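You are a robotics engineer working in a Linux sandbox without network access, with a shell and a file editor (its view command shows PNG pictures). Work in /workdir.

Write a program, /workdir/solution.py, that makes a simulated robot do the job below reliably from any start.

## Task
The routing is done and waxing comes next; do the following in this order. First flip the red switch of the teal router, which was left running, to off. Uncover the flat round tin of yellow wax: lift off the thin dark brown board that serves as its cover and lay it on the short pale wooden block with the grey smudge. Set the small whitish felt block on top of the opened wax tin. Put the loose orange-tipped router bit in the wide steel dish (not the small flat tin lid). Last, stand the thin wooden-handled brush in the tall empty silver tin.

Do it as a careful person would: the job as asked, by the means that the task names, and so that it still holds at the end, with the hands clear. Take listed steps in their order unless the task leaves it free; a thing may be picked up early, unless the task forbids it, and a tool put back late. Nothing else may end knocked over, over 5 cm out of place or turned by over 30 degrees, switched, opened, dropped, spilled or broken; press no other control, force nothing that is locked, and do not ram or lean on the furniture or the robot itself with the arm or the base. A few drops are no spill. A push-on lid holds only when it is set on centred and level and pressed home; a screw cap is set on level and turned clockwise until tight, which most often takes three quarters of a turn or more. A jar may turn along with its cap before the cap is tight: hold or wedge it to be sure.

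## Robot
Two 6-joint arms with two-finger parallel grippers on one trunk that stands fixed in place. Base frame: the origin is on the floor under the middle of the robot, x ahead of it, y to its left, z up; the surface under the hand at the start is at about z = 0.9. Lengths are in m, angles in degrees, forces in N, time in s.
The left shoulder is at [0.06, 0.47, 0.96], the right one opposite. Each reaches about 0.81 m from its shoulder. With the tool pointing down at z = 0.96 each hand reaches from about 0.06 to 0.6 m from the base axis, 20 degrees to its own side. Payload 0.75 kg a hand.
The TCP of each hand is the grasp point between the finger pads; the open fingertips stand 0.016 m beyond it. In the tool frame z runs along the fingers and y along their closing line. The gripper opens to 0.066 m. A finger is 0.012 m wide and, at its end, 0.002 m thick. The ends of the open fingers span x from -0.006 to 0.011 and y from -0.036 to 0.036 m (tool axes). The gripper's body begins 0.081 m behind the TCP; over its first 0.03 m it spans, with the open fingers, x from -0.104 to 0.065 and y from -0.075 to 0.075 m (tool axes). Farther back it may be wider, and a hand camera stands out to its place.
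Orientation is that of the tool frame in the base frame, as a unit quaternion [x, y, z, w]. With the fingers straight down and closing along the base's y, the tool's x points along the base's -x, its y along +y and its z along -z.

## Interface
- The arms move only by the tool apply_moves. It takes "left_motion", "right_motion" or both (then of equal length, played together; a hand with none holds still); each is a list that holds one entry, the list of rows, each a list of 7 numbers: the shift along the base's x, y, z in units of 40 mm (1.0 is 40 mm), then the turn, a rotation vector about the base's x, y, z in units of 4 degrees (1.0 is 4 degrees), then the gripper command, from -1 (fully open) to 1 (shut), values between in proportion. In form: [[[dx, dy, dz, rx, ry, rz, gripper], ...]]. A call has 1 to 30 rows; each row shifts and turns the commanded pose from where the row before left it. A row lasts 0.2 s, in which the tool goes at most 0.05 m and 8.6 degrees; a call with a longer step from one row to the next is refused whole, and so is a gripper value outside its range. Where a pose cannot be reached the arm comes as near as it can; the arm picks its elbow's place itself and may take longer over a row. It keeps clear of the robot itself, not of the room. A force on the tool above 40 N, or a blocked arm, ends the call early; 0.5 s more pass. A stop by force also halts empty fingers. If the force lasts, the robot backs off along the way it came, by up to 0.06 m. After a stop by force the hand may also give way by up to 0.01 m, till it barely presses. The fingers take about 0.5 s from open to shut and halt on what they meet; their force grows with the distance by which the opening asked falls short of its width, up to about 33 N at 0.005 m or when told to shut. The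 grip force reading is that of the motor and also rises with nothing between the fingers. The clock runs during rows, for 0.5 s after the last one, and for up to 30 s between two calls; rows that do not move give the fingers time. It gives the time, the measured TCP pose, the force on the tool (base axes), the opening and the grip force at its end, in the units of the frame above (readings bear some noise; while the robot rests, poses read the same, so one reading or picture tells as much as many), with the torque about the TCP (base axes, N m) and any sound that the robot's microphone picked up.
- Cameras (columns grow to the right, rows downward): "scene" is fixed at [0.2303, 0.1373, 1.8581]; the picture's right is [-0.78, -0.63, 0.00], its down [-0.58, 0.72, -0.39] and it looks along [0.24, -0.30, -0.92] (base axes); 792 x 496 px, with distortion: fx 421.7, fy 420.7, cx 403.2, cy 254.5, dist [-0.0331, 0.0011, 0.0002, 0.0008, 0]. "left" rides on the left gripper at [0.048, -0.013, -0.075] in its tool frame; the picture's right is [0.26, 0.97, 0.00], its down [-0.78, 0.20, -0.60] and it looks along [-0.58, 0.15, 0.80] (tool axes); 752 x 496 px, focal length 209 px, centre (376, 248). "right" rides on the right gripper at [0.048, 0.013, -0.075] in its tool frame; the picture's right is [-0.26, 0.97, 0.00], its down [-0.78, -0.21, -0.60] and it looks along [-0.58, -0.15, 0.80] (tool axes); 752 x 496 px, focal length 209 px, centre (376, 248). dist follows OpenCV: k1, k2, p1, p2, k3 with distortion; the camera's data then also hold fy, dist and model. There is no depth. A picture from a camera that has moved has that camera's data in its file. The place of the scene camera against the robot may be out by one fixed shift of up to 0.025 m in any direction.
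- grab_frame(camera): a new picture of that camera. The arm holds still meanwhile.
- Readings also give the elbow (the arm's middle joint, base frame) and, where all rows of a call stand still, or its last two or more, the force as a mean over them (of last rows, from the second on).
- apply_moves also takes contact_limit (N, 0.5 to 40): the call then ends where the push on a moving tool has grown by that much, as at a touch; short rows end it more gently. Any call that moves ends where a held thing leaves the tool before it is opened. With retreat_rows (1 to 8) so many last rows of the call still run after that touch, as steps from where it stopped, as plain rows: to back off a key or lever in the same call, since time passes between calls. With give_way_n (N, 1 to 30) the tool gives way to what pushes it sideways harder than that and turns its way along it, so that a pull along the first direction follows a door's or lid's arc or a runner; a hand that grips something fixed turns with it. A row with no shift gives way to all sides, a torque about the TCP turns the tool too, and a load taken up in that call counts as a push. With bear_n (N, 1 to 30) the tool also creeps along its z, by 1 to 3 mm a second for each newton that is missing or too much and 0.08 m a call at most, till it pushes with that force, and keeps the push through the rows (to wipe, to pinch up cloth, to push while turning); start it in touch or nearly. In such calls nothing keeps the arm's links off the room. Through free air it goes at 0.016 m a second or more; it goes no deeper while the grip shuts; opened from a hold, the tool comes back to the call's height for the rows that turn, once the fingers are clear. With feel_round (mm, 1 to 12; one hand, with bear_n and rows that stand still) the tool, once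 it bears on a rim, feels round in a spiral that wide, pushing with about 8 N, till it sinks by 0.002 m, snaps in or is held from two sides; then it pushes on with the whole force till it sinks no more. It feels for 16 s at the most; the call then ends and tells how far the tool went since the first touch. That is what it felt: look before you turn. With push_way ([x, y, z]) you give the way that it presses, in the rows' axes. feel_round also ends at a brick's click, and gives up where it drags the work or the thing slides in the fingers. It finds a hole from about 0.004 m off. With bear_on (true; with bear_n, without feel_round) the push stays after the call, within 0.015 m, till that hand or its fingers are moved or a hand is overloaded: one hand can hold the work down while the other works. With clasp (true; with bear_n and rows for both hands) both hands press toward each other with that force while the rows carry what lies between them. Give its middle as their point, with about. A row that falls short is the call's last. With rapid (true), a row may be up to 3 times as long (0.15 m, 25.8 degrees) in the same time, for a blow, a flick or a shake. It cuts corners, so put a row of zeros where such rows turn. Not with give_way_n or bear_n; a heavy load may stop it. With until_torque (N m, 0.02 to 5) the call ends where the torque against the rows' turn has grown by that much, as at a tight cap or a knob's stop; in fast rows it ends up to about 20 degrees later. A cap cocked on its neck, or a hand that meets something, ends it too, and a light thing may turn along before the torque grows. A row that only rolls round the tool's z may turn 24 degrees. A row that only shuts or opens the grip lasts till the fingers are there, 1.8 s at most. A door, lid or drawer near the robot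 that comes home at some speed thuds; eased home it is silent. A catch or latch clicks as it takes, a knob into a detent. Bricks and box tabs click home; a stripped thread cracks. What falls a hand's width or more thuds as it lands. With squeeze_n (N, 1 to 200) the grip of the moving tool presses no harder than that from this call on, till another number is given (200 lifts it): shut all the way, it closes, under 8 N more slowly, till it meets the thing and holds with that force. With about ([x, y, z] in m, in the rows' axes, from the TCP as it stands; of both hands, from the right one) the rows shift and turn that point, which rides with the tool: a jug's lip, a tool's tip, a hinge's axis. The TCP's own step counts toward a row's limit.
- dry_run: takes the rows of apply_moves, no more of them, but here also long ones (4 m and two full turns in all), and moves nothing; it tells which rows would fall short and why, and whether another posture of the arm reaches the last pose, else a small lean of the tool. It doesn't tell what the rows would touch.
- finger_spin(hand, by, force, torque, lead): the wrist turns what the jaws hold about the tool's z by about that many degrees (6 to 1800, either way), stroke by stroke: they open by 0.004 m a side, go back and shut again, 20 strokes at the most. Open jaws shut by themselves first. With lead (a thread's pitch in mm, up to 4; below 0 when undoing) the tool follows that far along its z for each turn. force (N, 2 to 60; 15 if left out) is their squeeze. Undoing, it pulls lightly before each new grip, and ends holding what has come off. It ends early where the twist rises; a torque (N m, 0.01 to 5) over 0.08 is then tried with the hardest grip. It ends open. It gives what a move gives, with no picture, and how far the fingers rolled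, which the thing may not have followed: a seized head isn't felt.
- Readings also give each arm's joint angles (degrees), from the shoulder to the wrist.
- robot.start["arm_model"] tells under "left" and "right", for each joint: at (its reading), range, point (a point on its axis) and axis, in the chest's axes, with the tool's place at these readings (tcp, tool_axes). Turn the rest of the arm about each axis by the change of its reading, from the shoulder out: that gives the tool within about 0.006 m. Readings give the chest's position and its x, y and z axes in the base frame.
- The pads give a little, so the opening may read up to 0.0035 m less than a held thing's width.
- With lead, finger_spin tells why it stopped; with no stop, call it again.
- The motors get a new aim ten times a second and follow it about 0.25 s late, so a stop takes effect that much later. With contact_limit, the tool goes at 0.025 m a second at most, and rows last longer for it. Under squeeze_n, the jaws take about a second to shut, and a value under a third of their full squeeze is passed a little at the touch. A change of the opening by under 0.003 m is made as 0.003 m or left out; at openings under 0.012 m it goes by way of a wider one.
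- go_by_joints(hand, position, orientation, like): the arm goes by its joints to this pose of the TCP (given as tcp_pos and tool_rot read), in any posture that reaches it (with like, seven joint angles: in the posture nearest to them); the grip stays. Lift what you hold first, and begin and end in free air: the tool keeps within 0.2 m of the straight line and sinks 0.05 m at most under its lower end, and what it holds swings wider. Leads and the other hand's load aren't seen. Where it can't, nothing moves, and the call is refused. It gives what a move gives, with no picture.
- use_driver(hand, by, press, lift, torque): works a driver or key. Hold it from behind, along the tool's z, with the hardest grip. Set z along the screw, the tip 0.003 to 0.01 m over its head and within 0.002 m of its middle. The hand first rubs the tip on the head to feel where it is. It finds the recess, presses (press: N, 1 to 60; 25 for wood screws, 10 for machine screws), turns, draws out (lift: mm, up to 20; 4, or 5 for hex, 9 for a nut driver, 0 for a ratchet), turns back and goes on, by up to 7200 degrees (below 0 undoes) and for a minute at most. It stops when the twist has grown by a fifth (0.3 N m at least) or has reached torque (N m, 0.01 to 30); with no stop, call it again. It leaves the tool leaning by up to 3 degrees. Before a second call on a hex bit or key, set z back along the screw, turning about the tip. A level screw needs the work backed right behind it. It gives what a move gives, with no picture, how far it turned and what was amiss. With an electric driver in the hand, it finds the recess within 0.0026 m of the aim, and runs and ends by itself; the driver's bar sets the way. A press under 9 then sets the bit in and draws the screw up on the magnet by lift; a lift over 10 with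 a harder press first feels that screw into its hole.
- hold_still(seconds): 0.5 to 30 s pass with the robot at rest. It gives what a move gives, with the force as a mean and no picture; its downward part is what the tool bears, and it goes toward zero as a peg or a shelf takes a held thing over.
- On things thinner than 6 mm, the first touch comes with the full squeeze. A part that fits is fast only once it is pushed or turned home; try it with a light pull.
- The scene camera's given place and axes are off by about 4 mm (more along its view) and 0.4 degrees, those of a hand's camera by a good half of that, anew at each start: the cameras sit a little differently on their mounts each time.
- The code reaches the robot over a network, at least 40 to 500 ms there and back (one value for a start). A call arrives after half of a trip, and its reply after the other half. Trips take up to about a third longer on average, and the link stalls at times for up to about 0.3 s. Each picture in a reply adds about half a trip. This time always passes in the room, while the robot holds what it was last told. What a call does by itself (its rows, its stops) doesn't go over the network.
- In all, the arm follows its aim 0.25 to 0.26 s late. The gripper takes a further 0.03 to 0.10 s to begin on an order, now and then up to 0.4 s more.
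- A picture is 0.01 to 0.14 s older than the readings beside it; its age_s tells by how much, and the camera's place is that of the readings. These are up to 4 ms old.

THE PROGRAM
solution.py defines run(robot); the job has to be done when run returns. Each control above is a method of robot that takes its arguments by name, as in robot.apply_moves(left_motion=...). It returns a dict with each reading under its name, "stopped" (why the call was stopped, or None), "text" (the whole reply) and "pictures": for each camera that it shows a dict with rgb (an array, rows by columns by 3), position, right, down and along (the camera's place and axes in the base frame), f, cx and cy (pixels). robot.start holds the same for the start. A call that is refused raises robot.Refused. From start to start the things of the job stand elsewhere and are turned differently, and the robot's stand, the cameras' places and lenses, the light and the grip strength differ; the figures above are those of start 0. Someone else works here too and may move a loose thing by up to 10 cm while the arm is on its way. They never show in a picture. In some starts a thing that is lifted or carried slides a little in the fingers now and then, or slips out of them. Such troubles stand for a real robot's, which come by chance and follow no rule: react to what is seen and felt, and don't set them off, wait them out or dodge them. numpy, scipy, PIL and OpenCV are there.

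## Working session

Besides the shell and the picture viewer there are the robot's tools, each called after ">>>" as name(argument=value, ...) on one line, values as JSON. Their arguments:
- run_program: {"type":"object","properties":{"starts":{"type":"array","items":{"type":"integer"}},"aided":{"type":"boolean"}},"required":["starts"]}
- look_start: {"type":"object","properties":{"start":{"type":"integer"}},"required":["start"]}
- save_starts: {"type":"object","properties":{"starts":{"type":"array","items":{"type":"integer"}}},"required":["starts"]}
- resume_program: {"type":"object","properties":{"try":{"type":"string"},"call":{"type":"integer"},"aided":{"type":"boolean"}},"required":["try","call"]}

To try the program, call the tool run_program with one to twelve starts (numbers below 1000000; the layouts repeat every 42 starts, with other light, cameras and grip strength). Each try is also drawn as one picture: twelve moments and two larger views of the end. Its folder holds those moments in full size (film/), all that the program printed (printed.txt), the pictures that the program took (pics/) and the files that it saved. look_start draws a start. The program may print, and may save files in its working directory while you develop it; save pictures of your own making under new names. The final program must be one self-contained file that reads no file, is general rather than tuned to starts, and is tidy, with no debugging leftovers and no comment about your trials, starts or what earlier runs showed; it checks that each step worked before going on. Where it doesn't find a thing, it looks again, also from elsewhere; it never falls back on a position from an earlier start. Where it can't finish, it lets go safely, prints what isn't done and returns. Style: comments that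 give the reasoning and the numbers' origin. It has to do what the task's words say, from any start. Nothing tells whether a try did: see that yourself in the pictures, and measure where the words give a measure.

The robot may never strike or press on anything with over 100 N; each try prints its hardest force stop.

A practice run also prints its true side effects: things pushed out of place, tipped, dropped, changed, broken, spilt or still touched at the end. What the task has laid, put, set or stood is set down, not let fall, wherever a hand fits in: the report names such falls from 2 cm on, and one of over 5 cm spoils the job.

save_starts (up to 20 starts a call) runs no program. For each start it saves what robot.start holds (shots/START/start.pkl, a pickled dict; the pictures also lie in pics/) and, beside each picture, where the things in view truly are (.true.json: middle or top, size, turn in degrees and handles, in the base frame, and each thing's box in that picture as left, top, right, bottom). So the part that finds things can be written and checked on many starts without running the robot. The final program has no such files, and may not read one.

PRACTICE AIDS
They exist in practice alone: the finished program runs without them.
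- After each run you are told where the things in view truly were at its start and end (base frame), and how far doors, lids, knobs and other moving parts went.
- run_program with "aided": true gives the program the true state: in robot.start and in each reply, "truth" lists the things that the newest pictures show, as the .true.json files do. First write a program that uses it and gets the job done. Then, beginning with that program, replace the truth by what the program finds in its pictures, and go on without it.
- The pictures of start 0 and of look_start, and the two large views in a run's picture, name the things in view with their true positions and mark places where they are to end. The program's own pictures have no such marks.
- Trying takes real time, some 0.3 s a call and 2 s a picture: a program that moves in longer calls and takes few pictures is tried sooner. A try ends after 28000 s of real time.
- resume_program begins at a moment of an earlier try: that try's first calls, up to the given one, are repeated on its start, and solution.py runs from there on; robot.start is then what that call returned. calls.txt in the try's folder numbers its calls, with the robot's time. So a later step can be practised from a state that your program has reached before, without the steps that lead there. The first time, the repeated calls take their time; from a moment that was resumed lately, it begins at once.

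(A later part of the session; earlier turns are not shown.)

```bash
            cost, legs[some] = self.station_cost(side, name, tools[some], np.tile(grip, (len(some), 1, 1)), into or 'bench')
            return cost + flaws[some]

        i, cost = cheapest(self.bound(side, tools) + flaws, full_cost, 8)
        return (None, None, cost) if i is None else (tools[i], legs[i], cost)


E
python3 - <<'E'
p='/workdir/src/d_belief.py'; s=open(p).read()
s=s.replace("""    def blockers(self""","""    def clutter_distance(self, points):
        return np.ones(points.shape[:-1])

    def blockers(self""")
open(p,'w').write(s)
E
cat > tplan.py <<'E'
from tp import *
def desc(T): return 'az %4.0f tilt %2.0f camz %4.1f'%(np.arctan2(T[1,2],T[0,2])/DEG,np.arccos(-T[2,2])/DEG,T[2,0])
def world(s):
    B=Belief(load(s)); T=truth(s)
    if 'router' not in T: T['router']=shift(.55,.1,BENCH)
    for n in T: B.put(n,T[n],RESTING_SPREAD)
    return B
if __name__=='__main__':
  for s in eval(sys.argv[1]):
    B=world(s); P=Planner(B)
    for n,dn in DESTINATION.items():
        t=time.time(); G=goals(n,B.where(dn)); r=P.pick(n,G,dn)
        if r is None: print(s,n,'NONE %.1fs'%(time.time()-t)); B.put(n,G[0][0],RESTING_SPREAD); continue
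        side,tool,leg=r; grip=inv(tool)@B.where(n)
        if n=='bit':
            tl,gr,_=grasps(n,B.where(n)); grip=gr[np.abs(tl-tool).sum((1,2)).argmin()]
        e,l2,c=P.leave(side,n,grip,G,dn)
        g1=P.gaps(side,P.joints(side,tool)[None],GAPE[n],None,None,('bench',n,'wax tin' if n=='board' else ''))[0]; g2=P.gaps(side,P.joints(side,e)[None],GAPE[n],n,grip,('bench',dn))[0]
        print(f'{s:2d} {n:5s} {side:5s} cost {P.cost:4.1f} {time.time()-t:4.1f}s pick',desc(tool),np.round(P.joints(side,tool)/DEG).astype(int),'at',np.round(inv(grip)[:2,3]*1e3).astype(int),'gap %2.0f'%(g1[2:].min()*1e3),'| put',desc(e),np.round(P.joints(side,e)/DEG).astype(int),'gap %2.0f'%(g2[2:].min()*1e3),'yaw %.0f'%yawerr(n,e@grip,B.where(dn)) if n=='board' else '',flush=True)
        B.put(n,e@grip,RESTING_SPREAD)
E
python3 build.py; export OMP_NUM_THREADS=1; (python3 tplan.py "range(0,20)" > v/p1.txt 2>&1 &  python3 tplan.py "range(20,40)" > v/p2.txt 2>&1; wait); cat v/p1.txt v/p2.txt | sort -s -k2,2 | cut -c1-175
```

```text
 0 bit   right cost  1.1 22.1s pick az  112 tilt 48 camz -0.7 [  23   14  105   52   70 -112] at [-5  0] gap 18 | put az    4 tilt 22 camz  0.4 [  30   -1  118  -14   44 -146]
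 1 bit   right cost  1.0  2.8s pick az  -28 tilt 64 camz -0.9 [ 64  49  56 -64  86 103] at [7 0] gap 19 | put az -150 tilt 16 camz  0.3 [35 24 83  1 89  5] gap 19 
 2 bit   right cost  1.1 22.4s pick az  119 tilt 48 camz -0.7 [  22   17  100   49   77 -116] at [-5  0] gap 18 | put az    2 tilt 22 camz  0.4 [  27    0  117  -13   44 -147]
 3 bit   right cost  1.1 14.6s pick az  -13 tilt 48 camz -0.7 [ 60  20  96 -55  61 100] at [-5  0] gap 18 | put az   41 tilt 22 camz  0.4 [ 13  -1 118  15  44 143] gap 21 
 4 bit   right cost  1.0 13.9s pick az  -30 tilt 64 camz -0.9 [ 68  42  67 -63  88 111] at [7 0] gap 19 | put az -111 tilt 16 camz  0.3 [ 30  29  75 -10  89 -38] gap 19 
 5 bit   right cost  1.1 21.3s pick az  -54 tilt 48 camz -0.7 [ 50  24  89 -46  84 117] at [-5  0] gap 18 | put az  170 tilt 22 camz  0.4 [13 15 96  8 89 21] gap 21 
 6 bit   right cost  1.1  7.9s pick az   92 tilt 48 camz -0.7 [ 23  29  81  52  61 -92] at [-5  0] gap 18 | put az -118 tilt 22 camz  0.4 [ 24  23  84 -13  91 -36] gap 21 
 7 bit   right cost  1.1 26.2s pick az  -49 tilt 48 camz -0.7 [ 59  25  89 -45  87 119] at [-5  0] gap 18 | put az -102 tilt 22 camz  0.4 [ 28  26  80 -17  89 -48] gap 21 
 8 bit   right cost  1.0  3.1s pick az  -24 tilt 64 camz -0.9 [ 69  39  73 -65  83 111] at [-7  0] gap 19 | put az -157 tilt 16 camz  0.3 [18 21 88 -1 87 -5] gap 19 
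 9 bit   right cost  1.0  1.9s pick az   -6 tilt 64 camz -0.9 [ 65  42  67 -70  65 101] at [-7  0] gap 19 | put az -157 tilt 16 camz  0.3 [19 22 86 -1 88 -4] gap 19 
10 bit   right cost  1.1 19.9s pick az  -22 tilt 48 camz -0.7 [ 73  27  84 -49  79 109] at [-5  0] gap 18 | put az   -6 tilt 22 camz  0.4 [  28   16   95  -16   51 -138] gap 2
11 bit   right cost  1.1  8.4s pick az   67 tilt 48 camz -0.7 [ 32  19  98  53  32 -73] at [-5  0] gap 18 | put az -126 tilt 22 camz  0.4 [ 34  17  94  -7  90 -19] gap 21 
12 bit   right cost  1.1 18.4s pick az  -41 tilt 48 camz -0.7 [ 58  33  74 -48  85 108] at [-5  0] gap 18 | put az   -4 tilt 22 camz  0.4 [  22   10  104  -13   47 -147] gap 2
13 bit   right cost  7.1  0.4s pick az    6 tilt 72 camz -1.0 [ 54  40  77 -91  45 111] at [-8  0] gap  4 | put az   18 tilt 18 camz  0.3 [  43    9  106  -10   49 -149] gap 1
14 bit   right cost  1.8 15.3s pick az   33 tilt 32 camz -0.5 [31 15 96  2 37 -3] at [3 0] gap 15 | put az   17 tilt 28 camz  0.5 [  39   -3  122  -18   36 -146] gap 19 
15 bit   right cost  1.1 22.8s pick az  134 tilt 48 camz -0.7 [  25   37   68   45   94 -113] at [-5  0] gap 18 | put az   43 tilt 22 camz  0.4 [ 10  15  97  15  51 139] gap 2
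16 bit   right cost  1.0  3.8s pick az  104 tilt 64 camz -0.9 [  21   45   62   67   76 -103] at [7 0] gap 19 | put az -158 tilt 16 camz  0.3 [34 25 82  3 89 11] gap 19 
17 bit   right cost  1.1  7.2s pick az   68 tilt 48 camz -0.7 [ 32  21  94  52  34 -72] at [-5  0] gap 18 | put az  155 tilt 22 camz  0.4 [11 21 87 13 90 34] gap 21 
18 bit   right cost  1.1 20.5s pick az  -22 tilt 48 camz -0.7 [ 62  25  88 -52  71 104] at [-5  0] gap 18 | put az -115 tilt 22 camz  0.4 [ 28  22  87 -13  90 -35] gap 21 
19 bit   right cost  1.1 18.5s pick az  -31 tilt 48 camz -0.7 [ 63  31  78 -49  80 107] at [-5  0] gap 18 | put az   11 tilt 22 camz  0.4 [  35   10  105  -12   46 -149] gap 2
20 bit   right cost  1.1  9.2s pick az  -27 tilt 48 camz -0.7 [ 60  37  68 -49  78  99] at [-5  0] gap 18 | put az    4 tilt 22 camz  0.4 [  37   13  100  -16   50 -139] gap 2
21 bit   right cost  1.3  0.8s pick az   84 tilt 48 camz -0.7 [ 31  50  43  43  61 -66] at [-5  0] gap 18 | put az   11 tilt 22 camz  0.4 [  36    2  114  -13   44 -147] gap 2
22 bit   right cost  1.1  7.2s pick az   -2 tilt 48 camz -0.7 [ 38  18  99 -55  36  78] at [-5  0] gap 18 | put az   -2 tilt 22 camz  0.4 [  24   -2  119  -14   43 -146] gap 2
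23 bit   right cost  1.0 23.7s pick az  -27 tilt 64 camz -0.9 [ 74  31  88 -62  87 121] at [-7  0] gap 19 | put az -140 tilt 16 camz  0.3 [ 15  25  81  -7  88 -24] gap 19 
24 bit   right cost  1.1 24.5s pick az   -8 tilt 48 camz -0.7 [ 73  -2 127 -57  62 113] at [-5  0] gap 18 | put az -155 tilt 22 camz  0.4 [ 23  10 104  -1  88  -2] gap 21 
25 bit   right cost  1.1  9.9s pick az   92 tilt 48 camz -0.7 [ 21  30  79  52  64 -93] at [-5  0] gap 18 | put az   56 tilt 22 camz  0.4 [ 31  -2 120  14  43 146] gap 21 
26 bit   right cost  1.1 21.9s pick az  126 tilt 48 camz -0.7 [  18   30   79   45   90 -116] at [-5  0] gap 18 | put az  171 tilt 22 camz  0.4 [17 16 95 10 89 24] gap 21 
27 bit   right cost  1.1  4.6s pick az   58 tilt 48 camz -0.7 [ 27  21  95  49  30 -67] at [-5  0] gap 18 | put az   54 tilt 22 camz  0.4 [ 20   8 107  16  48 137] gap 21 
28 bit   right cost  1.1  5.9s pick az   -1 tilt 48 camz -0.7 [ 45  24  90 -53  42  79] at [-5  0] gap 18 | put az -127 tilt 22 camz  0.4 [ 24  18  92 -11  89 -27] gap 21 
29 bit   right cost  1.2  3.7s pick az   71 tilt 48 camz -0.7 [ 33  24  90  51  36 -72] at [-5  0] gap 18 | put az  176 tilt 22 camz  0.4 [28 21 88 11 90 30] gap 21 
30 bit   right cost  1.1  3.9s pick az  -11 tilt 64 camz -0.9 [ 54  43  66 -70  60  98] at [7 0] gap 19 | put az    0 tilt 16 camz  0.3 [  27   12  102   -9   52 -148] gap 19 
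31 bit   right cost  1.2  2.2s pick az   81 tilt 48 camz -0.7 [ 20  34  72  50  58 -83] at [-5  0] gap 18 | put az  -97 tilt 22 camz  0.4 [ 34  25  80 -16  89 -46] gap 21 
32 bit   right cost  1.1 21.0s pick az  -25 tilt 48 camz -0.7 [ 61  26  87 -51  72 105] at [-5  0] gap 18 | put az   -0 tilt 22 camz  0.4 [  34   11  103  -16   49 -137] gap 2
33 bit   right cost  1.1 17.1s pick az   75 tilt 48 camz -0.7 [ 17  19  98  56  49 -91] at [-5  0] gap 18 | put az   -2 tilt 22 camz  0.4 [  25    4  112  -14   45 -145] gap 2
34 bit   right cost  1.0  3.7s pick az  -18 tilt 64 camz -0.9 [ 58  46  60 -67  71  99] at [-7  0] gap 19 | put az    6 tilt 16 camz  0.3 [  40   14   98  -11   55 -140] gap 1
35 bit   right cost  1.1  1.9s pick az   66 tilt 48 camz -0.7 [ 24  29  81  48  41 -71] at [-5  0] gap 18 | put az  166 tilt 22 camz  0.4 [23 21 87 13 90 35] gap 21 
36 bit   right cost  1.0 14.2s pick az  -22 tilt 64 camz -0.9 [ 70  38  76 -65  82 112] at [-7  0] gap 19 | put az   62 tilt 16 camz  0.3 [ 35  11 103   9  52 148] gap 19 
37 bit   right cost  1.1  6.1s pick az   -6 tilt 48 camz -0.7 [ 50  27  85 -53  51  85] at [-5  0] gap 18 | put az   40 tilt 22 camz  0.4 [ 13  -1 118  14  44 144] gap 21 
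38 bit   right cost  1.0  6.1s pick az  -22 tilt 64 camz -0.9 [ 61  45  63 -67  76 103] at [-7  0] gap 19 | put az   48 tilt 16 camz  0.3 [ 20  12 101   9  53 147] gap 19 
39 bit   right cost  1.0  4.1s pick az  -24 tilt 64 camz -0.9 [ 64  50  52 -65  83 100] at [-7  0] gap 19 | put az    4 tilt 16 camz  0.3 [  36   10  105  -11   53 -142] gap 1
 0 board left  cost  0.9  0.3s pick az  -90 tilt 24 camz -0.4 [ 29  23  83  23  64 -69] at [-24   0] gap 14 | put az  -21 tilt 24 camz -0.4 [27 48 42 -2 67  6] gap 26 yaw 0
 1 board left  cost  1.3  0.3s pick az  -90 tilt 24 camz -0.4 [ 21  17  92  25  64 -79] at [-44   0] gap 14 | put az  -30 tilt 24 camz -0.4 [ 11  44  48   9  65 -21] gap 26 ya
 2 board left  cost  0.2  0.2s pick az  -90 tilt 16 camz -0.3 [ 34  27  74  14  70 -60] at [-2  0] gap 17 | put az  -45 tilt 16 camz -0.3 [ 22  41  53   6  72 -24] gap 29 yaw 
 3 board left  cost  1.1  0.4s pick az  -90 tilt 16 camz -0.3 [ 32  25  78  14  69 -62] at [-22   0] gap 17 | put az  -60 tilt 16 camz -0.3 [ 20  40  54  11  74 -42] gap 29 ya
 4 board left  cost  1.6  0.4s pick az  -90 tilt 24 camz -0.4 [ 15  24  81  25  70 -82] at [-24   0] gap 14 | put az  -55 tilt 24 camz -0.4 [ 19  43  51  15  67 -40] gap 21 ya
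 5 board left  cost  0.0  0.6s pick az   90 tilt  8 camz  0.1 [ 46  31  66  -6  88 -44] at [5 0] gap 20 | put az  -84 tilt  8 camz  0.1 [ 28  38  57   7  81 123] gap 32 yaw 0
 6 board left  cost  0.9  0.4s pick az  -90 tilt 16 camz  0.3 [ 26  20  86  16  67 111] at [-27   0] gap 17 | put az  -83 tilt 16 camz  0.3 [ 19  41  53  15  79 114] gap 29 ya
 7 board left  cost  0.0  0.3s pick az  -90 tilt  8 camz -0.1 [ 37  31  67   7  77 -54] at [0 0] gap 19 | put az   -4 tilt  8 camz -0.1 [21 39 55 -2 79 17] gap 31 yaw -0
 8 board left  cost  0.1  0.4s pick az  -90 tilt  8 camz -0.1 [ 39  20  84   7  71 -53] at [-20   0] gap 19 | put az  -16 tilt  8 camz -0.1 [27 36 59 -2 76 11] gap 31 yaw 0
 9 board left  cost  0.3  0.3s pick az  -90 tilt 16 camz  0.3 [ 26  20  86  16  67 111] at [-27   0] gap 17 | put az  -48 tilt 16 camz  0.3 [ 13  41  53   9  73 144] gap 29 ya
10 board left  cost  0.7  1.1s pick az  -90 tilt 16 camz -0.3 [ 30  12  97  15  63 -66] at [-22   0] gap 17 | put az  -85 tilt 16 camz -0.3 [ 29  41  52  13  78 -58] gap 22 ya
11 board left  cost  2.2  0.5s pick az  -90 tilt 24 camz -0.4 [ 21  17  92  25  64 -79] at [-44   0] gap 14 | put az   -1 tilt 24 camz -0.4 [ 24  48  42 -10  69  25] gap 26 ya
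12 board left  cost  0.6  0.3s pick az  -90 tilt 16 camz -0.3 [ 27  20  85  15  68 -68] at [-22   0] gap 17 | put az  -27 tilt 16 camz -0.3 [ 15  46  44   3  75 -13] gap 29 ya
13 board left  cost  2.1 26.4s pick az  -90 tilt 16 camz  0.3 [11 13 97 17 68 95] at [-47   0] gap 17 | put az  -72 tilt 16 camz  0.3 [ 18  39  56  13  76 124] gap 16 yaw -45
14 board left  cost  0.8  0.4s pick az  -90 tilt 16 camz  0.3 [ 29  22  83  15  68 114] at [-7  0] gap 17 | put az  -76 tilt 16 camz  0.3 [ 23  41  52  13  77 125] gap 23 yaw 
15 board left  cost  0.2  0.3s pick az  -90 tilt 16 camz -0.3 [ 29  22  83  15  68 -66] at [-2  0] gap 17 | put az  -59 tilt 16 camz -0.3 [ 23  40  54  10  73 -37] gap 25 yaw 
16 board left  cost  0.0  0.4s pick az   90 tilt  8 camz  0.1 [ 37  18  88  -7  79 -52] at [5 0] gap 20 | put az   11 tilt  8 camz  0.1 [  25   33   66   -5   75 -143] gap 32 
17 board left  cost  2.0  0.5s pick az  -90 tilt 24 camz -0.4 [ 24  30  72  23  70 -72] at [-44   0] gap 14 | put az   -0 tilt 24 camz -0.4 [ 24  49  38 -10  70  26] gap 26 ya
18 board left  cost  1.5  0.4s pick az  -90 tilt 24 camz  0.4 [ 23  18  91  25  64 103] at [-29   0] gap 14 | put az  -47 tilt 24 camz  0.4 [ 15  49  39  13  71 146] gap 26 ya
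19 board left  cost  0.9  0.3s pick az  -90 tilt 24 camz -0.4 [ 15  24  81  25  70 -82] at [-24   0] gap 14 | put az  -38 tilt 24 camz -0.4 [ 10  47  43  12  69 -30] gap 26 ya
20 board left  cost  1.9  0.5s pick az  -90 tilt 24 camz -0.4 [ 15  24  81  25  70 -82] at [-24   0] gap 14 | put az  -20 tilt 24 camz -0.4 [ 11  43  51   4  63 -10] gap 26 ya
21 board left  cost  1.5  0.6s pick az  -90 tilt 24 camz -0.4 [ 11  13  98  26  67 -89] at [-24   0] gap 14 | put az  -27 tilt 24 camz -0.4 [  8  47  44   8  67 -20] gap 26 ya
22 board left  cost  1.0  0.3s pick az  -90 tilt 24 camz -0.4 [ 29  23  83  23  64 -69] at [-24   0] gap 14 | put az  -15 tilt 24 camz -0.4 [30 48 41 -6 68 16] gap 26 yaw 0
23 board left  cost  0.7  0.3s pick az  -90 tilt 24 camz -0.4 [ 24  18  90  25  64 -76] at [-24   0] gap 14 | put az  -21 tilt 24 camz -0.4 [23 42 53 -1 62  3] gap 26 yaw 0
24 board left  cost  0.0  0.3s pick az  -90 tilt  0 camz -0.0 [ 39  20  84   0  76 -51] at [3 0] gap 21 | put az    4 tilt  0 camz -0.0 [19 32 67  0 81 23] gap 33 yaw 0
25 board left  cost  1.1  0.6s pick az   90 tilt 16 camz -0.3 [ 33  25  77 -13  86 125] at [22  0] gap 17 | put az   19 tilt 16 camz -0.3 [ 21  40  54 -11  74  42] gap 29 yaw 
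26 board left  cost  1.5  0.3s pick az  -90 tilt 24 camz -0.4 [ 27  21  86  24  64 -72] at [-44   0] gap 14 | put az  -19 tilt 24 camz -0.4 [18 50 38  0 69 -1] gap 26 yaw -0
27 board left  cost  1.0  0.3s pick az  -90 tilt 24 camz -0.4 [ 24  18  90  25  64 -76] at [-24   0] gap 14 | put az    6 tilt 24 camz -0.4 [ 23  49  39 -12  71  31] gap 26 ya
28 board left  cost  2.0  0.4s pick az  -90 tilt 24 camz -0.4 [ 21  17  92  25  64 -79] at [-44   0] gap 14 | put az   -0 tilt 24 camz -0.4 [19 49 39 -8 69 20] gap 26 yaw -30
29 board left  cost  0.3  0.4s pick az   90 tilt 16 camz -0.3 [ 41  23  80 -12  87 133] at [22  0] gap 17 | put az    9 tilt 16 camz -0.3 [17 40 55 -7 71 28] gap 29 yaw 0
30 board left  cost  1.3  0.4s pick az  -90 tilt 24 camz -0.4 [ 13  23  82  25  70 -85] at [-44   0] gap 14 | put az   -8 tilt 24 camz -0.4 [17 47 43 -4 67 10] gap 26 yaw -0
31 board left  cost  0.3  0.4s pick az  -90 tilt 16 camz  0.3 [ 26  20  86  16  67 111] at [-27   0] gap 17 | put az  -51 tilt 16 camz  0.3 [ 14  40  55  10  73 141] gap 29 ya
32 board left  cost  2.8  0.7s pick az  -90 tilt 32 camz -0.5 [ 18  16  96  35  62 -87] at [-46   0] gap 11 | put az    3 tilt 32 camz -0.5 [ 24  48  43 -16  61  32] gap 23 ya
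33 board left  cost  0.0  0.3s pick az  -90 tilt  0 camz  0.0 [ 38  20  85   0  75 128] at [-3  0] gap 21 | put az -179 tilt  0 camz  0.0 [21 32 67  0 81 22] gap 33 yaw 0
34 board left  cost  1.8  0.5s pick az  -90 tilt 24 camz -0.4 [ 11  13  98  26  67 -89] at [-24   0] gap 14 | put az  -23 tilt 24 camz -0.4 [  1  48  41   9  69 -24] gap 26 ya
35 board left  cost  1.3  0.4s pick az  -90 tilt 16 camz  0.3 [ 26  20  86  16  67 111] at [-27   0] gap 17 | put az  -46 tilt 16 camz  0.3 [ 16  40  55   8  72 149] gap 29 ya
36 board left  cost  0.3  0.4s pick az  -90 tilt 16 camz  0.3 [ 16  15  94  17  68 101] at [-7  0] gap 17 | put az   52 tilt 16 camz  0.3 [  16   42   51  -15   81 -111] gap 2
37 board left  cost  0.5  0.3s pick az  -90 tilt 16 camz -0.3 [ 27  20  85  15  68 -68] at [-22   0] gap 17 | put az  -30 tilt 16 camz -0.3 [22 43 49  2 72 -8] gap 29 yaw 0
38 board left  cost  0.7  0.4s pick az  -90 tilt 16 camz  0.3 [ 18  25  78  16  73 104] at [-27   0] gap 17 | put az  -42 tilt 16 camz  0.3 [ 10  41  52   9  73 147] gap 29 ya
39 board left  cost  0.7  0.6s pick az   90 tilt 16 camz -0.3 [ 36  29  71 -13  89 127] at [2 0] gap 17 | put az  -79 tilt 16 camz -0.3 [ 20  42  50  14  80 -60] gap 27 yaw 15
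 0 brush right cost  2.4  0.8s pick az   -4 tilt  8 camz -0.1 [35 30 74 -5 70 41] at [30  0] gap  9 | put az   58 tilt 82 camz  1.0 [ 4 49 54 90 53 80] gap 20 
 1 brush right cost  0.3  0.2s pick az   81 tilt 16 camz -0.3 [ 57  25  84   8  57 -27] at [32  0] gap 20 | put az  -48 tilt 74 camz  1.0 [ 36  42  61 -76  80 -79] gap 25 
 2 brush right cost  0.4  0.2s pick az   90 tilt 16 camz  0.3 [ 46  24  85  13  59 131] at [37  0] gap 20 | put az   -3 tilt 74 camz -1.0 [ 30  40  63 -81  32  90] gap 26 
 3 brush right cost  0.4  0.2s pick az  -92 tilt  8 camz -0.1 [ 59  40  58  -4  90 151] at [30  0] gap 22 | put az   75 tilt 82 camz  1.0 [ 7 40 70 90 67 71] gap 20 
 4 brush right cost  1.6  0.2s pick az  107 tilt 40 camz -0.6 [ 42  53  41  38  71 -73] at [60  0] gap 14 | put az   39 tilt 59 camz  0.9 [ 12  25  76  48  32 122] gap 40 
 5 brush right cost  0.3  0.2s pick az   28 tilt 16 camz -0.3 [ 56  14 101 -10  51  33] at [32  0] gap 20 | put az   95 tilt 74 camz  1.0 [ 5 33 78 75 85 70] gap 25 
 6 brush right cost  0.3  0.2s pick az   37 tilt  8 camz -0.1 [54 17 95 -3 60 18] at [30  0] gap 22 | put az   90 tilt 82 camz  1.0 [-7 46 59 80 95 74] gap 20 
 7 brush right cost  0.3  0.2s pick az  -89 tilt 16 camz -0.3 [ 59  32  72  -8  89 149] at [32  0] gap 20 | put az   77 tilt 74 camz  1.0 [-7 38 68 76 80 76] gap 25 
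 8 brush right cost  0.3  0.2s pick az  -94 tilt 16 camz  0.3 [ 58  34  70  -7  91 -27] at [37  0] gap 20 | put az   73 tilt 74 camz -1.0 [   5   38   67   79   65 -100] gap 2
 9 brush right cost  0.3  0.2s pick az  110 tilt 16 camz  0.3 [ 40  26  83  16  67 104] at [37  0] gap 20 | put az   71 tilt 74 camz -1.0 [  7  39  65  79  61 -98] gap 26 
10 brush right cost  0.4  0.2s pick az -101 tilt 16 camz  0.3 [ 62  30  75  -5  90 -17] at [37  0] gap 20 | put az   -8 tilt 74 camz -1.0 [ 34  39  65 -82  41  94] gap 26 
11 brush right cost  0.4  0.4s pick az  162 tilt  8 camz -0.1 [  48   42   53    7   88 -114] at [30  0] gap 22 | put az   85 tilt 82 camz  1.0 [-6 36 78 82 88 66] gap 20 
12 brush right cost  0.4  0.2s pick az  -79 tilt 16 camz  0.3 [ 57  30  75 -11  86 -42] at [37  0] gap 20 | put az  -10 tilt 74 camz -1.0 [ 35  38  68 -83  43  96] gap 26 
13 brush right cost  2.9  0.9s pick az    7 tilt 40 camz -0.6 [ 60  49  50 -36  61  65] at [60  0] gap 14 | put az   20 tilt 50 camz  0.8 [  40   24   72  -25   39 -146] gap 4
14 brush right cost  0.3  0.3s pick az  147 tilt  8 camz  0.1 [46 32 71  8 79 77] at [35  0] gap 20 | put az   85 tilt 82 camz -1.0 [  -2   43   64   83   84 -106] gap 21 
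15 brush right cost  0.4  0.3s pick az  -81 tilt 24 camz -0.4 [ 47  23  89 -19  83 132] at [34  0] gap 17 | put az    6 tilt 66 camz  0.9 [  29   39   60  -54   26 -119] gap 3
16 brush right cost  0.3  1.9s pick az   67 tilt 16 camz -0.3 [ 57  19  94   4  52 -12] at [32  0] gap 20 | put az   70 tilt 74 camz  1.0 [25 43 58 79 44 90] gap 25 
17 brush right cost  0.6  0.3s pick az  101 tilt  0 camz -0.0 [ 52  42  54   0  85 -49] at [33  0] gap 24 | put az   69 tilt 81 camz -1.0 [   1   43   64   87   67 -104] gap 1
18 brush right cost  2.9  1.7s pick az   28 tilt 24 camz -0.4 [ 58  46  48 -13  65  33] at [48  0] gap 17 | put az   65 tilt 105 camz -1.0 [  11   56   52  118   62 -120] gap 
19 brush right cost  4.8  2.9s pick az   60 tilt 24 camz -0.4 [57 55 32  1 69 -4] at [48  1] gap 18 | put az   64 tilt 105 camz -1.0 [   6   51   62  118   68 -112] gap 10 
20 brush right cost  1.2  0.2s pick az   60 tilt 40 camz -0.6 [ 49  43  60  11  38 -17] at [60  0] gap 14 | put az   43 tilt 59 camz  0.9 [ 18  33  63  40  35 131] gap 40 
21 brush right cost  4.6  2.5s pick az  101 tilt 24 camz -0.4 [ 55  54  34  18  76 -48] at [48  1] gap 18 | put az   81 tilt 105 camz -1.0 [   8   50   64  111   81 -108] gap 
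22 brush right cost  0.3  0.2s pick az    2 tilt  8 camz  0.1 [  57   28   79   -7   69 -123] at [35  0] gap 23 | put az   87 tilt 82 camz -1.0 [  -8   45   61   81   92 -106]
23 brush right cost  6.5  1.7s pick az  -28 tilt 24 camz -0.4 [ 53  49  44 -24  84  83] at [48  0] gap 10 | put az    8 tilt 105 camz -1.0 [  31   44   75 -151   49  154] gap 
24 brush right cost  0.3  0.2s pick az   30 tilt 16 camz  0.3 [  60   19   93  -10   54 -145] at [37  0] gap 20 | put az   76 tilt 74 camz -1.0 [ 16  37  69  81  57 -99] gap 2
25 brush right cost  0.3  1.1s pick az  116 tilt 16 camz  0.3 [ 52  39  61  15  74 112] at [37  0] gap 20 | put az   81 tilt 74 camz -1.0 [ 23  41  62  79  56 -95] gap 26 
26 brush right cost  0.7  0.2s pick az    7 tilt 16 camz  0.3 [  43   25   83  -11   59 -139] at [37  0] gap 20 | put az   77 tilt 74 camz -1.0 [ -12   40   63   75   85 -103]
27 brush right cost  0.3  0.2s pick az   83 tilt 16 camz  0.3 [ 56  21  91   9  54 149] at [37  0] gap 20 | put az   72 tilt 74 camz -1.0 [  0  42  61  77  69 -97] gap 26 
28 brush right cost  0.3  0.3s pick az  -48 tilt 16 camz  0.3 [ 57  20  91 -16  73 -69] at [37  0] gap 20 | put az   71 tilt 74 camz -1.0 [ 12  37  70  81  57 -99] gap 26 
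29 brush right cost  0.5  0.3s pick az   91 tilt  0 camz -0.0 [ 67  35  66   0  79 -24] at [32  0] gap 24 | put az  -29 tilt 81 camz -1.0 [ 46  41  67 -86  73 106] gap 19 
30 brush NONE 0.9s
31 brush right cost  0.4  0.2s pick az   65 tilt 16 camz -0.3 [61 36 64  1 63 -5] at [32  0] gap 20 | put az   59 tilt 74 camz  1.0 [14 35 74 87 43 79] gap 25 
32 brush right cost  1.5  0.4s pick az -103 tilt 24 camz  0.4 [ 49  27  84 -11  91 -26] at [61  0] gap 12 | put az  -26 tilt 66 camz -0.9 [ 37  29  73 -69  61  91] gap 40 
33 brush right cost  0.3  0.3s pick az  -86 tilt 16 camz  0.3 [ 57  14 101 -10  78 -33] at [37  0] gap 20 | put az   69 tilt 74 camz -1.0 [ 12  36  70  82  55 -99] gap 26 
34 brush right cost  0.5  0.3s pick az  104 tilt 24 camz -0.4 [ 54  44  53  20  68 -55] at [56  0] gap 17 | put az   56 tilt 66 camz  0.9 [ 14  34  66  65  42 103] gap 40 
35 brush right cost  1.3  0.4s pick az  110 tilt 32 camz  0.5 [30 34 74 34 70 88] at [63  0] gap 14 | put az   -2 tilt 58 camz -0.8 [ 27  10  97 -55  30  67] gap 40 
36 brush right cost  0.6  0.4s pick az   60 tilt 24 camz -0.4 [67 45 50 -3 61  8] at [56  0] gap 17 | put az   52 tilt 66 camz  0.9 [ 25  30  73  62  28 110] gap 40 
37 brush right cost  0.4  0.2s pick az   62 tilt 16 camz -0.3 [61 29 77  0 58 -1] at [32  0] gap 20 | put az   44 tilt 74 camz  1.0 [19 42 60 79 25 95] gap 25 
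38 brush right cost  0.6  0.2s pick az   63 tilt  0 camz -0.0 [ 50  38  61   0  81 -13] at [32  0] gap 24 | put az   60 tilt 81 camz -1.0 [   8   39   71   94   51 -108] gap 1
39 brush right cost  0.3  0.3s pick az  103 tilt 16 camz  0.3 [ 52  24  85  14  61 123] at [37  0] gap 20 | put az    0 tilt 74 camz -1.0 [ 40  42  60 -79  39  89] gap 26 
0 felt NONE 1.7s
 1 felt  right cost  3.4  0.9s pick az   46 tilt 40 camz -0.6 [ 56  28  86 -14  27  20] at [32  0] gap 16 | put az   60 tilt 56 camz -0.8 [58 52 44  3 28 -4] gap 24 
 2 felt  left  cost  3.7  1.2s pick az  -65 tilt 32 camz -0.5 [ 34  42  57  20  54 -39] at [6 0] gap 10 | put az  -45 tilt 32 camz -0.5 [ 38  14  99   6  36 -11] gap 27 
 3 felt  right cost 11.3  2.3s pick az   70 tilt 40 camz  0.6 [ 41  27  88  35  34 126] at [-36   0] gap  4 | put az   45 tilt 40 camz  0.6 [  60   50   40  -12   51 -160] gap
 4 felt  left  cost  4.9  1.4s pick az  -69 tilt 24 camz  0.4 [ 36  36  67  15  58 141] at [33  2] gap  9 | put az  -48 tilt 24 camz  0.4 [ 21  13  98  14  48 145] gap 30 
 5 felt  left  cost  0.4  1.2s pick az    2 tilt 24 camz -0.4 [ 67  39  61 -23  72  74] at [-28   0] gap 17 | put az  -45 tilt 24 camz -0.4 [ 43   7 106   1  43  -3] gap 30 
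 6 felt  left  cost  1.0  0.8s pick az    4 tilt 32 camz -0.5 [ 64  38  65 -32  68  78] at [-30   0] gap 14 | put az  -30 tilt 32 camz -0.5 [ 37   5 112  -7  32  12] gap 27 
 7 felt  right cost  1.0  0.5s pick az    4 tilt 40 camz -0.6 [ 61  29  85 -44  51  81] at [32  0] gap 16 | put az   60 tilt 40 camz -0.6 [56 50 40  3 50 -5] gap 24 
 8 felt  left  cost  0.2  1.0s pick az   33 tilt  0 camz -0.0 [56 21 88  0 71 89] at [3 0] gap 17 | put az  -45 tilt  0 camz -0.0 [43 27 73  0 80 -2] gap 37 
 9 felt  left  cost  0.2  0.7s pick az   16 tilt  0 camz -0.0 [49 35 65  0 80 65] at [2 0] gap 17 | put az  -30 tilt  0 camz -0.0 [35 28 71  0 81  5] gap 37 
10 felt  left  cost  0.2  0.8s pick az -100 tilt  0 camz  0.0 [ 64  33  69   0  78 144] at [-3  0] gap 17 | put az  135 tilt  0 camz  0.0 [39 20 83  0 76 -6] gap 37 
11 felt  left  cost  0.9  0.8s pick az   -6 tilt 32 camz -0.5 [ 58  33  73 -30  56  65] at [30  0] gap 18 | put az  -30 tilt 32 camz -0.5 [ 37   5 112  -7  32  12] gap 27 
12 felt  left  cost  0.4  0.7s pick az  -41 tilt 32 camz -0.5 [ 54  29  81 -11  39  19] at [-30   0] gap 18 | put az  -30 tilt 32 camz -0.5 [ 37   5 112  -7  32  12] gap 27 
13 felt  left  cost  0.2  0.3s pick az  104 tilt  0 camz  0.0 [ 54  22  86   0  72 -22] at [-3  0] gap 17 | put az  150 tilt  0 camz  0.0 [24 18 86  0 75 -6] gap 37 
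14 felt  left  cost  0.2  0.7s pick az   97 tilt  0 camz  0.0 [ 55  27  79   0  75 -28] at [-2  0] gap 17 | put az  150 tilt  0 camz  0.0 [35 28 71  0 81  5] gap 37 
15 felt  left  cost  4.0  2.5s pick az  -84 tilt 48 camz -0.7 [ 45  37  75  48  38 -70] at [22  2] gap 14 | put az   42 tilt 48 camz -0.7 [ 55  29  82 -48  81 111] gap 19 
16 felt  left  cost  0.2  0.6s pick az    7 tilt  0 camz  0.0 [  47   25   82    0   73 -126] at [-3  0] gap 17 | put az  150 tilt  0 camz  0.0 [33 15 92  0 74  3] gap 30 
17 felt  left  cost  7.2  1.7s pick az  -28 tilt 32 camz -0.5 [42 47 48 -9 54 17] at [-18   1] gap 13 | put az  -42 tilt 32 camz -0.5 [ 35  19  91   6  38 -11] gap 27 
18 felt  left  cost  2.5  1.0s pick az  -27 tilt  8 camz -0.1 [34 39 58 -1 75  7] at [24  0] gap 15 | put az  -42 tilt  8 camz -0.1 [35 18 88  1 67 -8] gap 35 
19 felt  left  cost  0.9  0.5s pick az  -77 tilt 16 camz  0.3 [ 31  34  68  12  67 130] at [-31   0] gap 15 | put az    0 tilt 16 camz  0.3 [  32   17   90  -10   60 -144] gap
20 felt  left  cost  0.2  0.2s pick az  -22 tilt  0 camz -0.0 [40 16 95  0 68 18] at [3 0] gap 17 | put az  -30 tilt  0 camz -0.0 [27 32 64  0 84 -3] gap 32 
21 felt  left  cost  1.2  0.8s pick az  -88 tilt 16 camz  0.3 [ 27  21  89  16  63 113] at [-19   0] gap 13 | put az    0 tilt 16 camz  0.3 [  29    6  105   -9   55 -147] gap
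22 felt  right cost 10.9  2.3s pick az   44 tilt 48 camz -0.7 [ 50  32  83 -14  18  17] at [-34   2] gap  3 | put az   63 tilt 48 camz -0.7 [ 54  45  54  12  34 -16] gap 21 
23 felt  left  cost  0.2  0.6s pick az -127 tilt  0 camz -0.0 [ 47  19  91   0  70 -80] at [2 0] gap 17 | put az  -30 tilt  0 camz -0.0 [35 28 71  0 81  5] gap 37 
24 felt  left  cost  0.2  0.7s pick az -129 tilt  0 camz -0.0 [ 51  15  98   0  68 -78] at [3 0] gap 17 | put az  -45 tilt  0 camz -0.0 [39 20 83  0 76 -6] gap 37 
25 felt  left  cost  2.1  0.9s pick az    1 tilt 40 camz -0.6 [ 58  30  83 -44  53  82] at [32  0] gap 16 | put az -120 tilt 40 camz -0.6 [   5   29   79   36   92 -120] gap 2
26 felt  left  cost 10.4  3.5s pick az  -66 tilt 24 camz  0.4 [ 47  46  48   8  63 159] at [33  2] gap  2 | put az  -18 tilt 24 camz  0.4 [  45   14   96  -14   49 -146] gap 3
27 felt  left  cost  1.2  0.9s pick az  -67 tilt 16 camz  0.3 [ 38  33  70   9  63 148] at [-31   0] gap 15 | put az  -60 tilt 16 camz  0.3 [ 30  13  95   9  58 146] gap 33 
28 felt  left  cost  3.9  0.7s pick az   14 tilt 40 camz -0.6 [ 63  51  43 -40  78  83] at [-20   2] gap 16 | put az  -57 tilt 40 camz -0.6 [ 26   6 113  39  31 -60] gap 23 
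29 felt  left  cost  2.2  1.3s pick az  -57 tilt 40 camz -0.6 [ 45  13 109  24  19 -32] at [-32   0] gap 16 | put az   60 tilt 40 camz -0.6 [ 54  24  87 -36  89 121] gap 24 
30 felt  left  cost  8.4  1.3s pick az  -79 tilt 32 camz -0.5 [ 23  39  63  30  62 -66] at [18  3] gap 12 | put az  -21 tilt 32 camz -0.5 [ 28  10 105  -7  34  12] gap 27 
31 felt  left  cost  3.0  1.1s pick az  -35 tilt 32 camz -0.5 [ 49  25  87 -12  37  21] at [-30   0] gap 13 | put az  -30 tilt 32 camz -0.5 [ 37   5 112  -7  32  12] gap 27 
32 felt  left  cost  0.2  0.6s pick az   56 tilt  0 camz  0.0 [ 54  31  72   0  77 -70] at [-3  0] gap 17 | put az  150 tilt  0 camz  0.0 [35 28 71  0 81  5] gap 37 
33 felt  left  cost  0.2  0.8s pick az   61 tilt  0 camz  0.0 [ 55  22  86   0  72 -64] at [-3  0] gap 17 | put az  135 tilt  0 camz  0.0 [39 20 83  0 76 -6] gap 32 
34 felt  left  cost  5.2  1.6s pick az  -20 tilt 24 camz -0.4 [28 22 90 -5 44 11] at [28 -1] gap 10 | put az  -27 tilt 24 camz -0.4 [ 24   0 115   2  41  -4] gap 30 
35 felt  left  cost  2.7  1.6s pick az    8 tilt 16 camz  0.3 [  51   41   55  -14   76 -118] at [31  0] gap 15 | put az  -60 tilt 16 camz  0.3 [ 30  13  95   9  58 146] gap 3
36 felt  left  cost 11.7  1.6s pick az   32 tilt 40 camz -0.6 [ 58  51  44 -40  86  94] at [-16  -3] gap  3 | put az   81 tilt 40 camz -0.6 [ 38  27  82 -34  93 124] gap 23 
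37 felt  left  cost  0.9  0.7s pick az  -11 tilt 32 camz -0.5 [ 53  25  88 -29  46  58] at [30  0] gap 16 | put az  -30 tilt 32 camz -0.5 [ 37   5 112  -7  32  12] gap 27 
38 felt  left  cost 13.8  1.2s pick az  -87 tilt 48 camz -0.7 [ 32  38  72  52  51 -82] at [-21  -4] gap  3 | put az -111 tilt 48 camz -0.7 [   8   38   67   46   89 -109] gap
39 felt  left  cost  2.3  1.4s pick az  -75 tilt 40 camz -0.6 [ 36  25  92  41  38 -66] at [-32   0] gap 11 | put az -120 tilt 40 camz -0.6 [  11   30   77   37   89 -115] gap
```

```bash
cd /workdir; ls; cat build.py; wc -l src/*; cat src/a_geometry.py
```

```text
build.py
cal.py
cal2.py
colst.py
crop.py
ex1.py
ex2.py
ex3.py
ex4.py
explore_head.py
fing.py
fing2.py
geo.py
grid.py
kin.py
m1.py
mont.py
outl.py
pics
rect.py
runs
rv.py
shots
sol.py
solution.py
src
start0
tab.py
tp.py
tplan.py
ts.py
v
zoom.py
import sys,glob
parts=sorted(glob.glob('/workdir/src/[a-y]_*.py'))
src=''.join(open(p).read() for p in parts)
open('/workdir/sol.py','w').write(src)
mode=sys.argv[1] if len(sys.argv)>1 else ''
if mode=='dev': open('/workdir/solution.py','w').write(src+'\n\n'+open('/workdir/src/z_dev.py').read())
if mode=='final': open('/workdir/solution.py','w').write(src)
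  126 src/a_geometry.py
  150 src/b_shapes.py
  208 src/c_seeing.py
  286 src/d_belief.py
  209 src/e_planner.py
  979 total
"""Switch the router off, open the wax tin, and put felt, router bit and brush in their places.

Every thing is a rigid shape model. One Kalman filter (Belief) fits the models' edges to the
pictures, and so learns where the things are, how the cameras sit and how far the joints'
readings are off. The Planner tries many grasps, set-downs and ways against these models and
takes the one with the most room. Each step ends with a look, and is done again if it failed.
Lengths are in metres, angles in radians, poses are 4 x 4 matrices (or stacks of them).
"""
import itertools

import cv2
import numpy as np
from scipy.spatial import ConvexHull
from scipy.spatial.transform import Rotation

BENCH = 0.9             # height of the bench top, from the robot's description
DEG = np.pi / 180
inv = np.linalg.inv


# ---------------------------------------------------------------- poses

def shift(x=0.0, y=0.0, z=0.0):
    offset = np.stack(np.broadcast_arrays(x, y, z), -1)
    pose = np.tile(np.eye(4), offset.shape[:-1] + (1, 1))
    pose[..., :3, 3] = offset
    return pose


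def turn(axis, angle):
    i, j = {'x': (1, 2), 'y': (2, 0), 'z': (0, 1)}[axis]
    pose = np.tile(np.eye(4), np.shape(angle) + (1, 1))
    pose[..., i, i] = pose[..., j, j] = np.cos(angle)
    pose[..., j, i], pose[..., i, j] = np.sin(angle), -np.sin(angle)
    return pose


def pose_of(position, axes):
    pose = shift(*position)
    pose[:3, :3] = axes
    return pose


def nudge(six):
    """The pose made of a shift and a rotation vector."""
    return pose_of(six[:3], cv2.Rodrigues(np.array(six[3:], float))[0])


def step_between(a, b):
    """Shift and rotation vector, in base axes, that take pose a to pose b."""
    return np.r_[b[:3, 3] - a[:3, 3], Rotation.from_matrix(b[:3, :3] @ a[:3, :3].T).as_rotvec()]


def rotate(pose, vectors):
    return vectors @ np.swapaxes(pose[..., :3, :3], -1, -2)


def place(pose, points):
    return rotate(pose, points) + pose[..., None, :3, 3]


def dot(a, b):
    return np.einsum('...i,...i', a, b)


def length(vectors):
    return np.sqrt(dot(vectors, vectors))


def unit(vectors):
    return vectors / (length(vectors)[..., None] + 1e-12)


def combinations(*choices):
    """Every combination of the choices, as one flat array per choice."""
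    return [grid.ravel() for grid in np.meshgrid(*choices, indexing='ij')]


# ---------------------------------------------------------------- arm kinematics

# Link lengths and the crank of the upper arm, worked out from robot.start["arm_model"].
UPPER_ARM, FOREARM, HAND, CRANK = 0.30585, 0.3, 0.1998, 11.227 * DEG
SIDES = {'left': -1, 'right': 1}        # the left arm's rolling joints count the other way
# The joints' ranges, less room for the readings' error. The elbow also stays short of straight
# and the wrist short of in line: there a small step of the tool asks for a large one of the joints.
LOWEST = np.array([-120, -95, 28, -160, 14, -166]) * DEG
HIGHEST = np.array([120, 64, 165, 160, 118, 166]) * DEG


def shoulder(side):
    return np.array([0.06, -0.47 * SIDES[side], 0.96])


def links(side, joints):
    """Poses of the upper arm, the forearm and the tool."""
    s, q = SIDES[side], np.moveaxis(joints, -1, 0)
    upper = shift(*shoulder(side)) @ turn('z', s * q[0]) @ turn('y', q[1] + CRANK)
    fore = upper @ shift(z=UPPER_ARM) @ turn('y', q[2] - CRANK)
    wrist = fore @ shift(z=FOREARM) @ turn('z', s * q[3]) @ turn('y', q[4]) @ turn('z', s * q[5])
    return upper, fore, wrist @ shift(z=HAND)


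def tool_at(side, joints):
    return links(side, joints)[2]


def joints_for(side, tool):
    """Joints (elbow up, wrist bent forward) for a tool pose; too far comes out as a straight elbow."""
    s = SIDES[side]
    wrist = tool[..., :3, 3] - HAND * tool[..., :3, 2] - shoulder(side)
    reach = np.clip(length(wrist), 0.05, UPPER_ARM + FOREARM - 1e-6)
    azimuth = np.arctan2(wrist[..., 1], wrist[..., 0])
    polar = np.arctan2(length(wrist[..., :2]), wrist[..., 2])
    upper = polar - np.arccos((UPPER_ARM ** 2 + reach ** 2 - FOREARM ** 2) / (2 * UPPER_ARM * reach))
    fore = polar + np.arccos((FOREARM ** 2 + reach ** 2 - UPPER_ARM ** 2) / (2 * FOREARM * reach))
    m = turn('y', -fore) @ turn('z', -azimuth) @ tool
    return np.stack([s * azimuth, upper - CRANK, fore - upper + CRANK,
                     s * np.arctan2(m[..., 1, 2], m[..., 0, 2]), np.arccos(np.clip(m[..., 2, 2], -1, 1)),
                     s * np.arctan2(m[..., 2, 1], -m[..., 2, 0])], -1)


def pointing(azimuth, tilt, roll=0.0):
    """Tool axes with the fingers leaning by tilt from straight down towards the azimuth."""
    return turn('z', azimuth) @ turn('y', np.pi - tilt) @ turn('z', roll)
```

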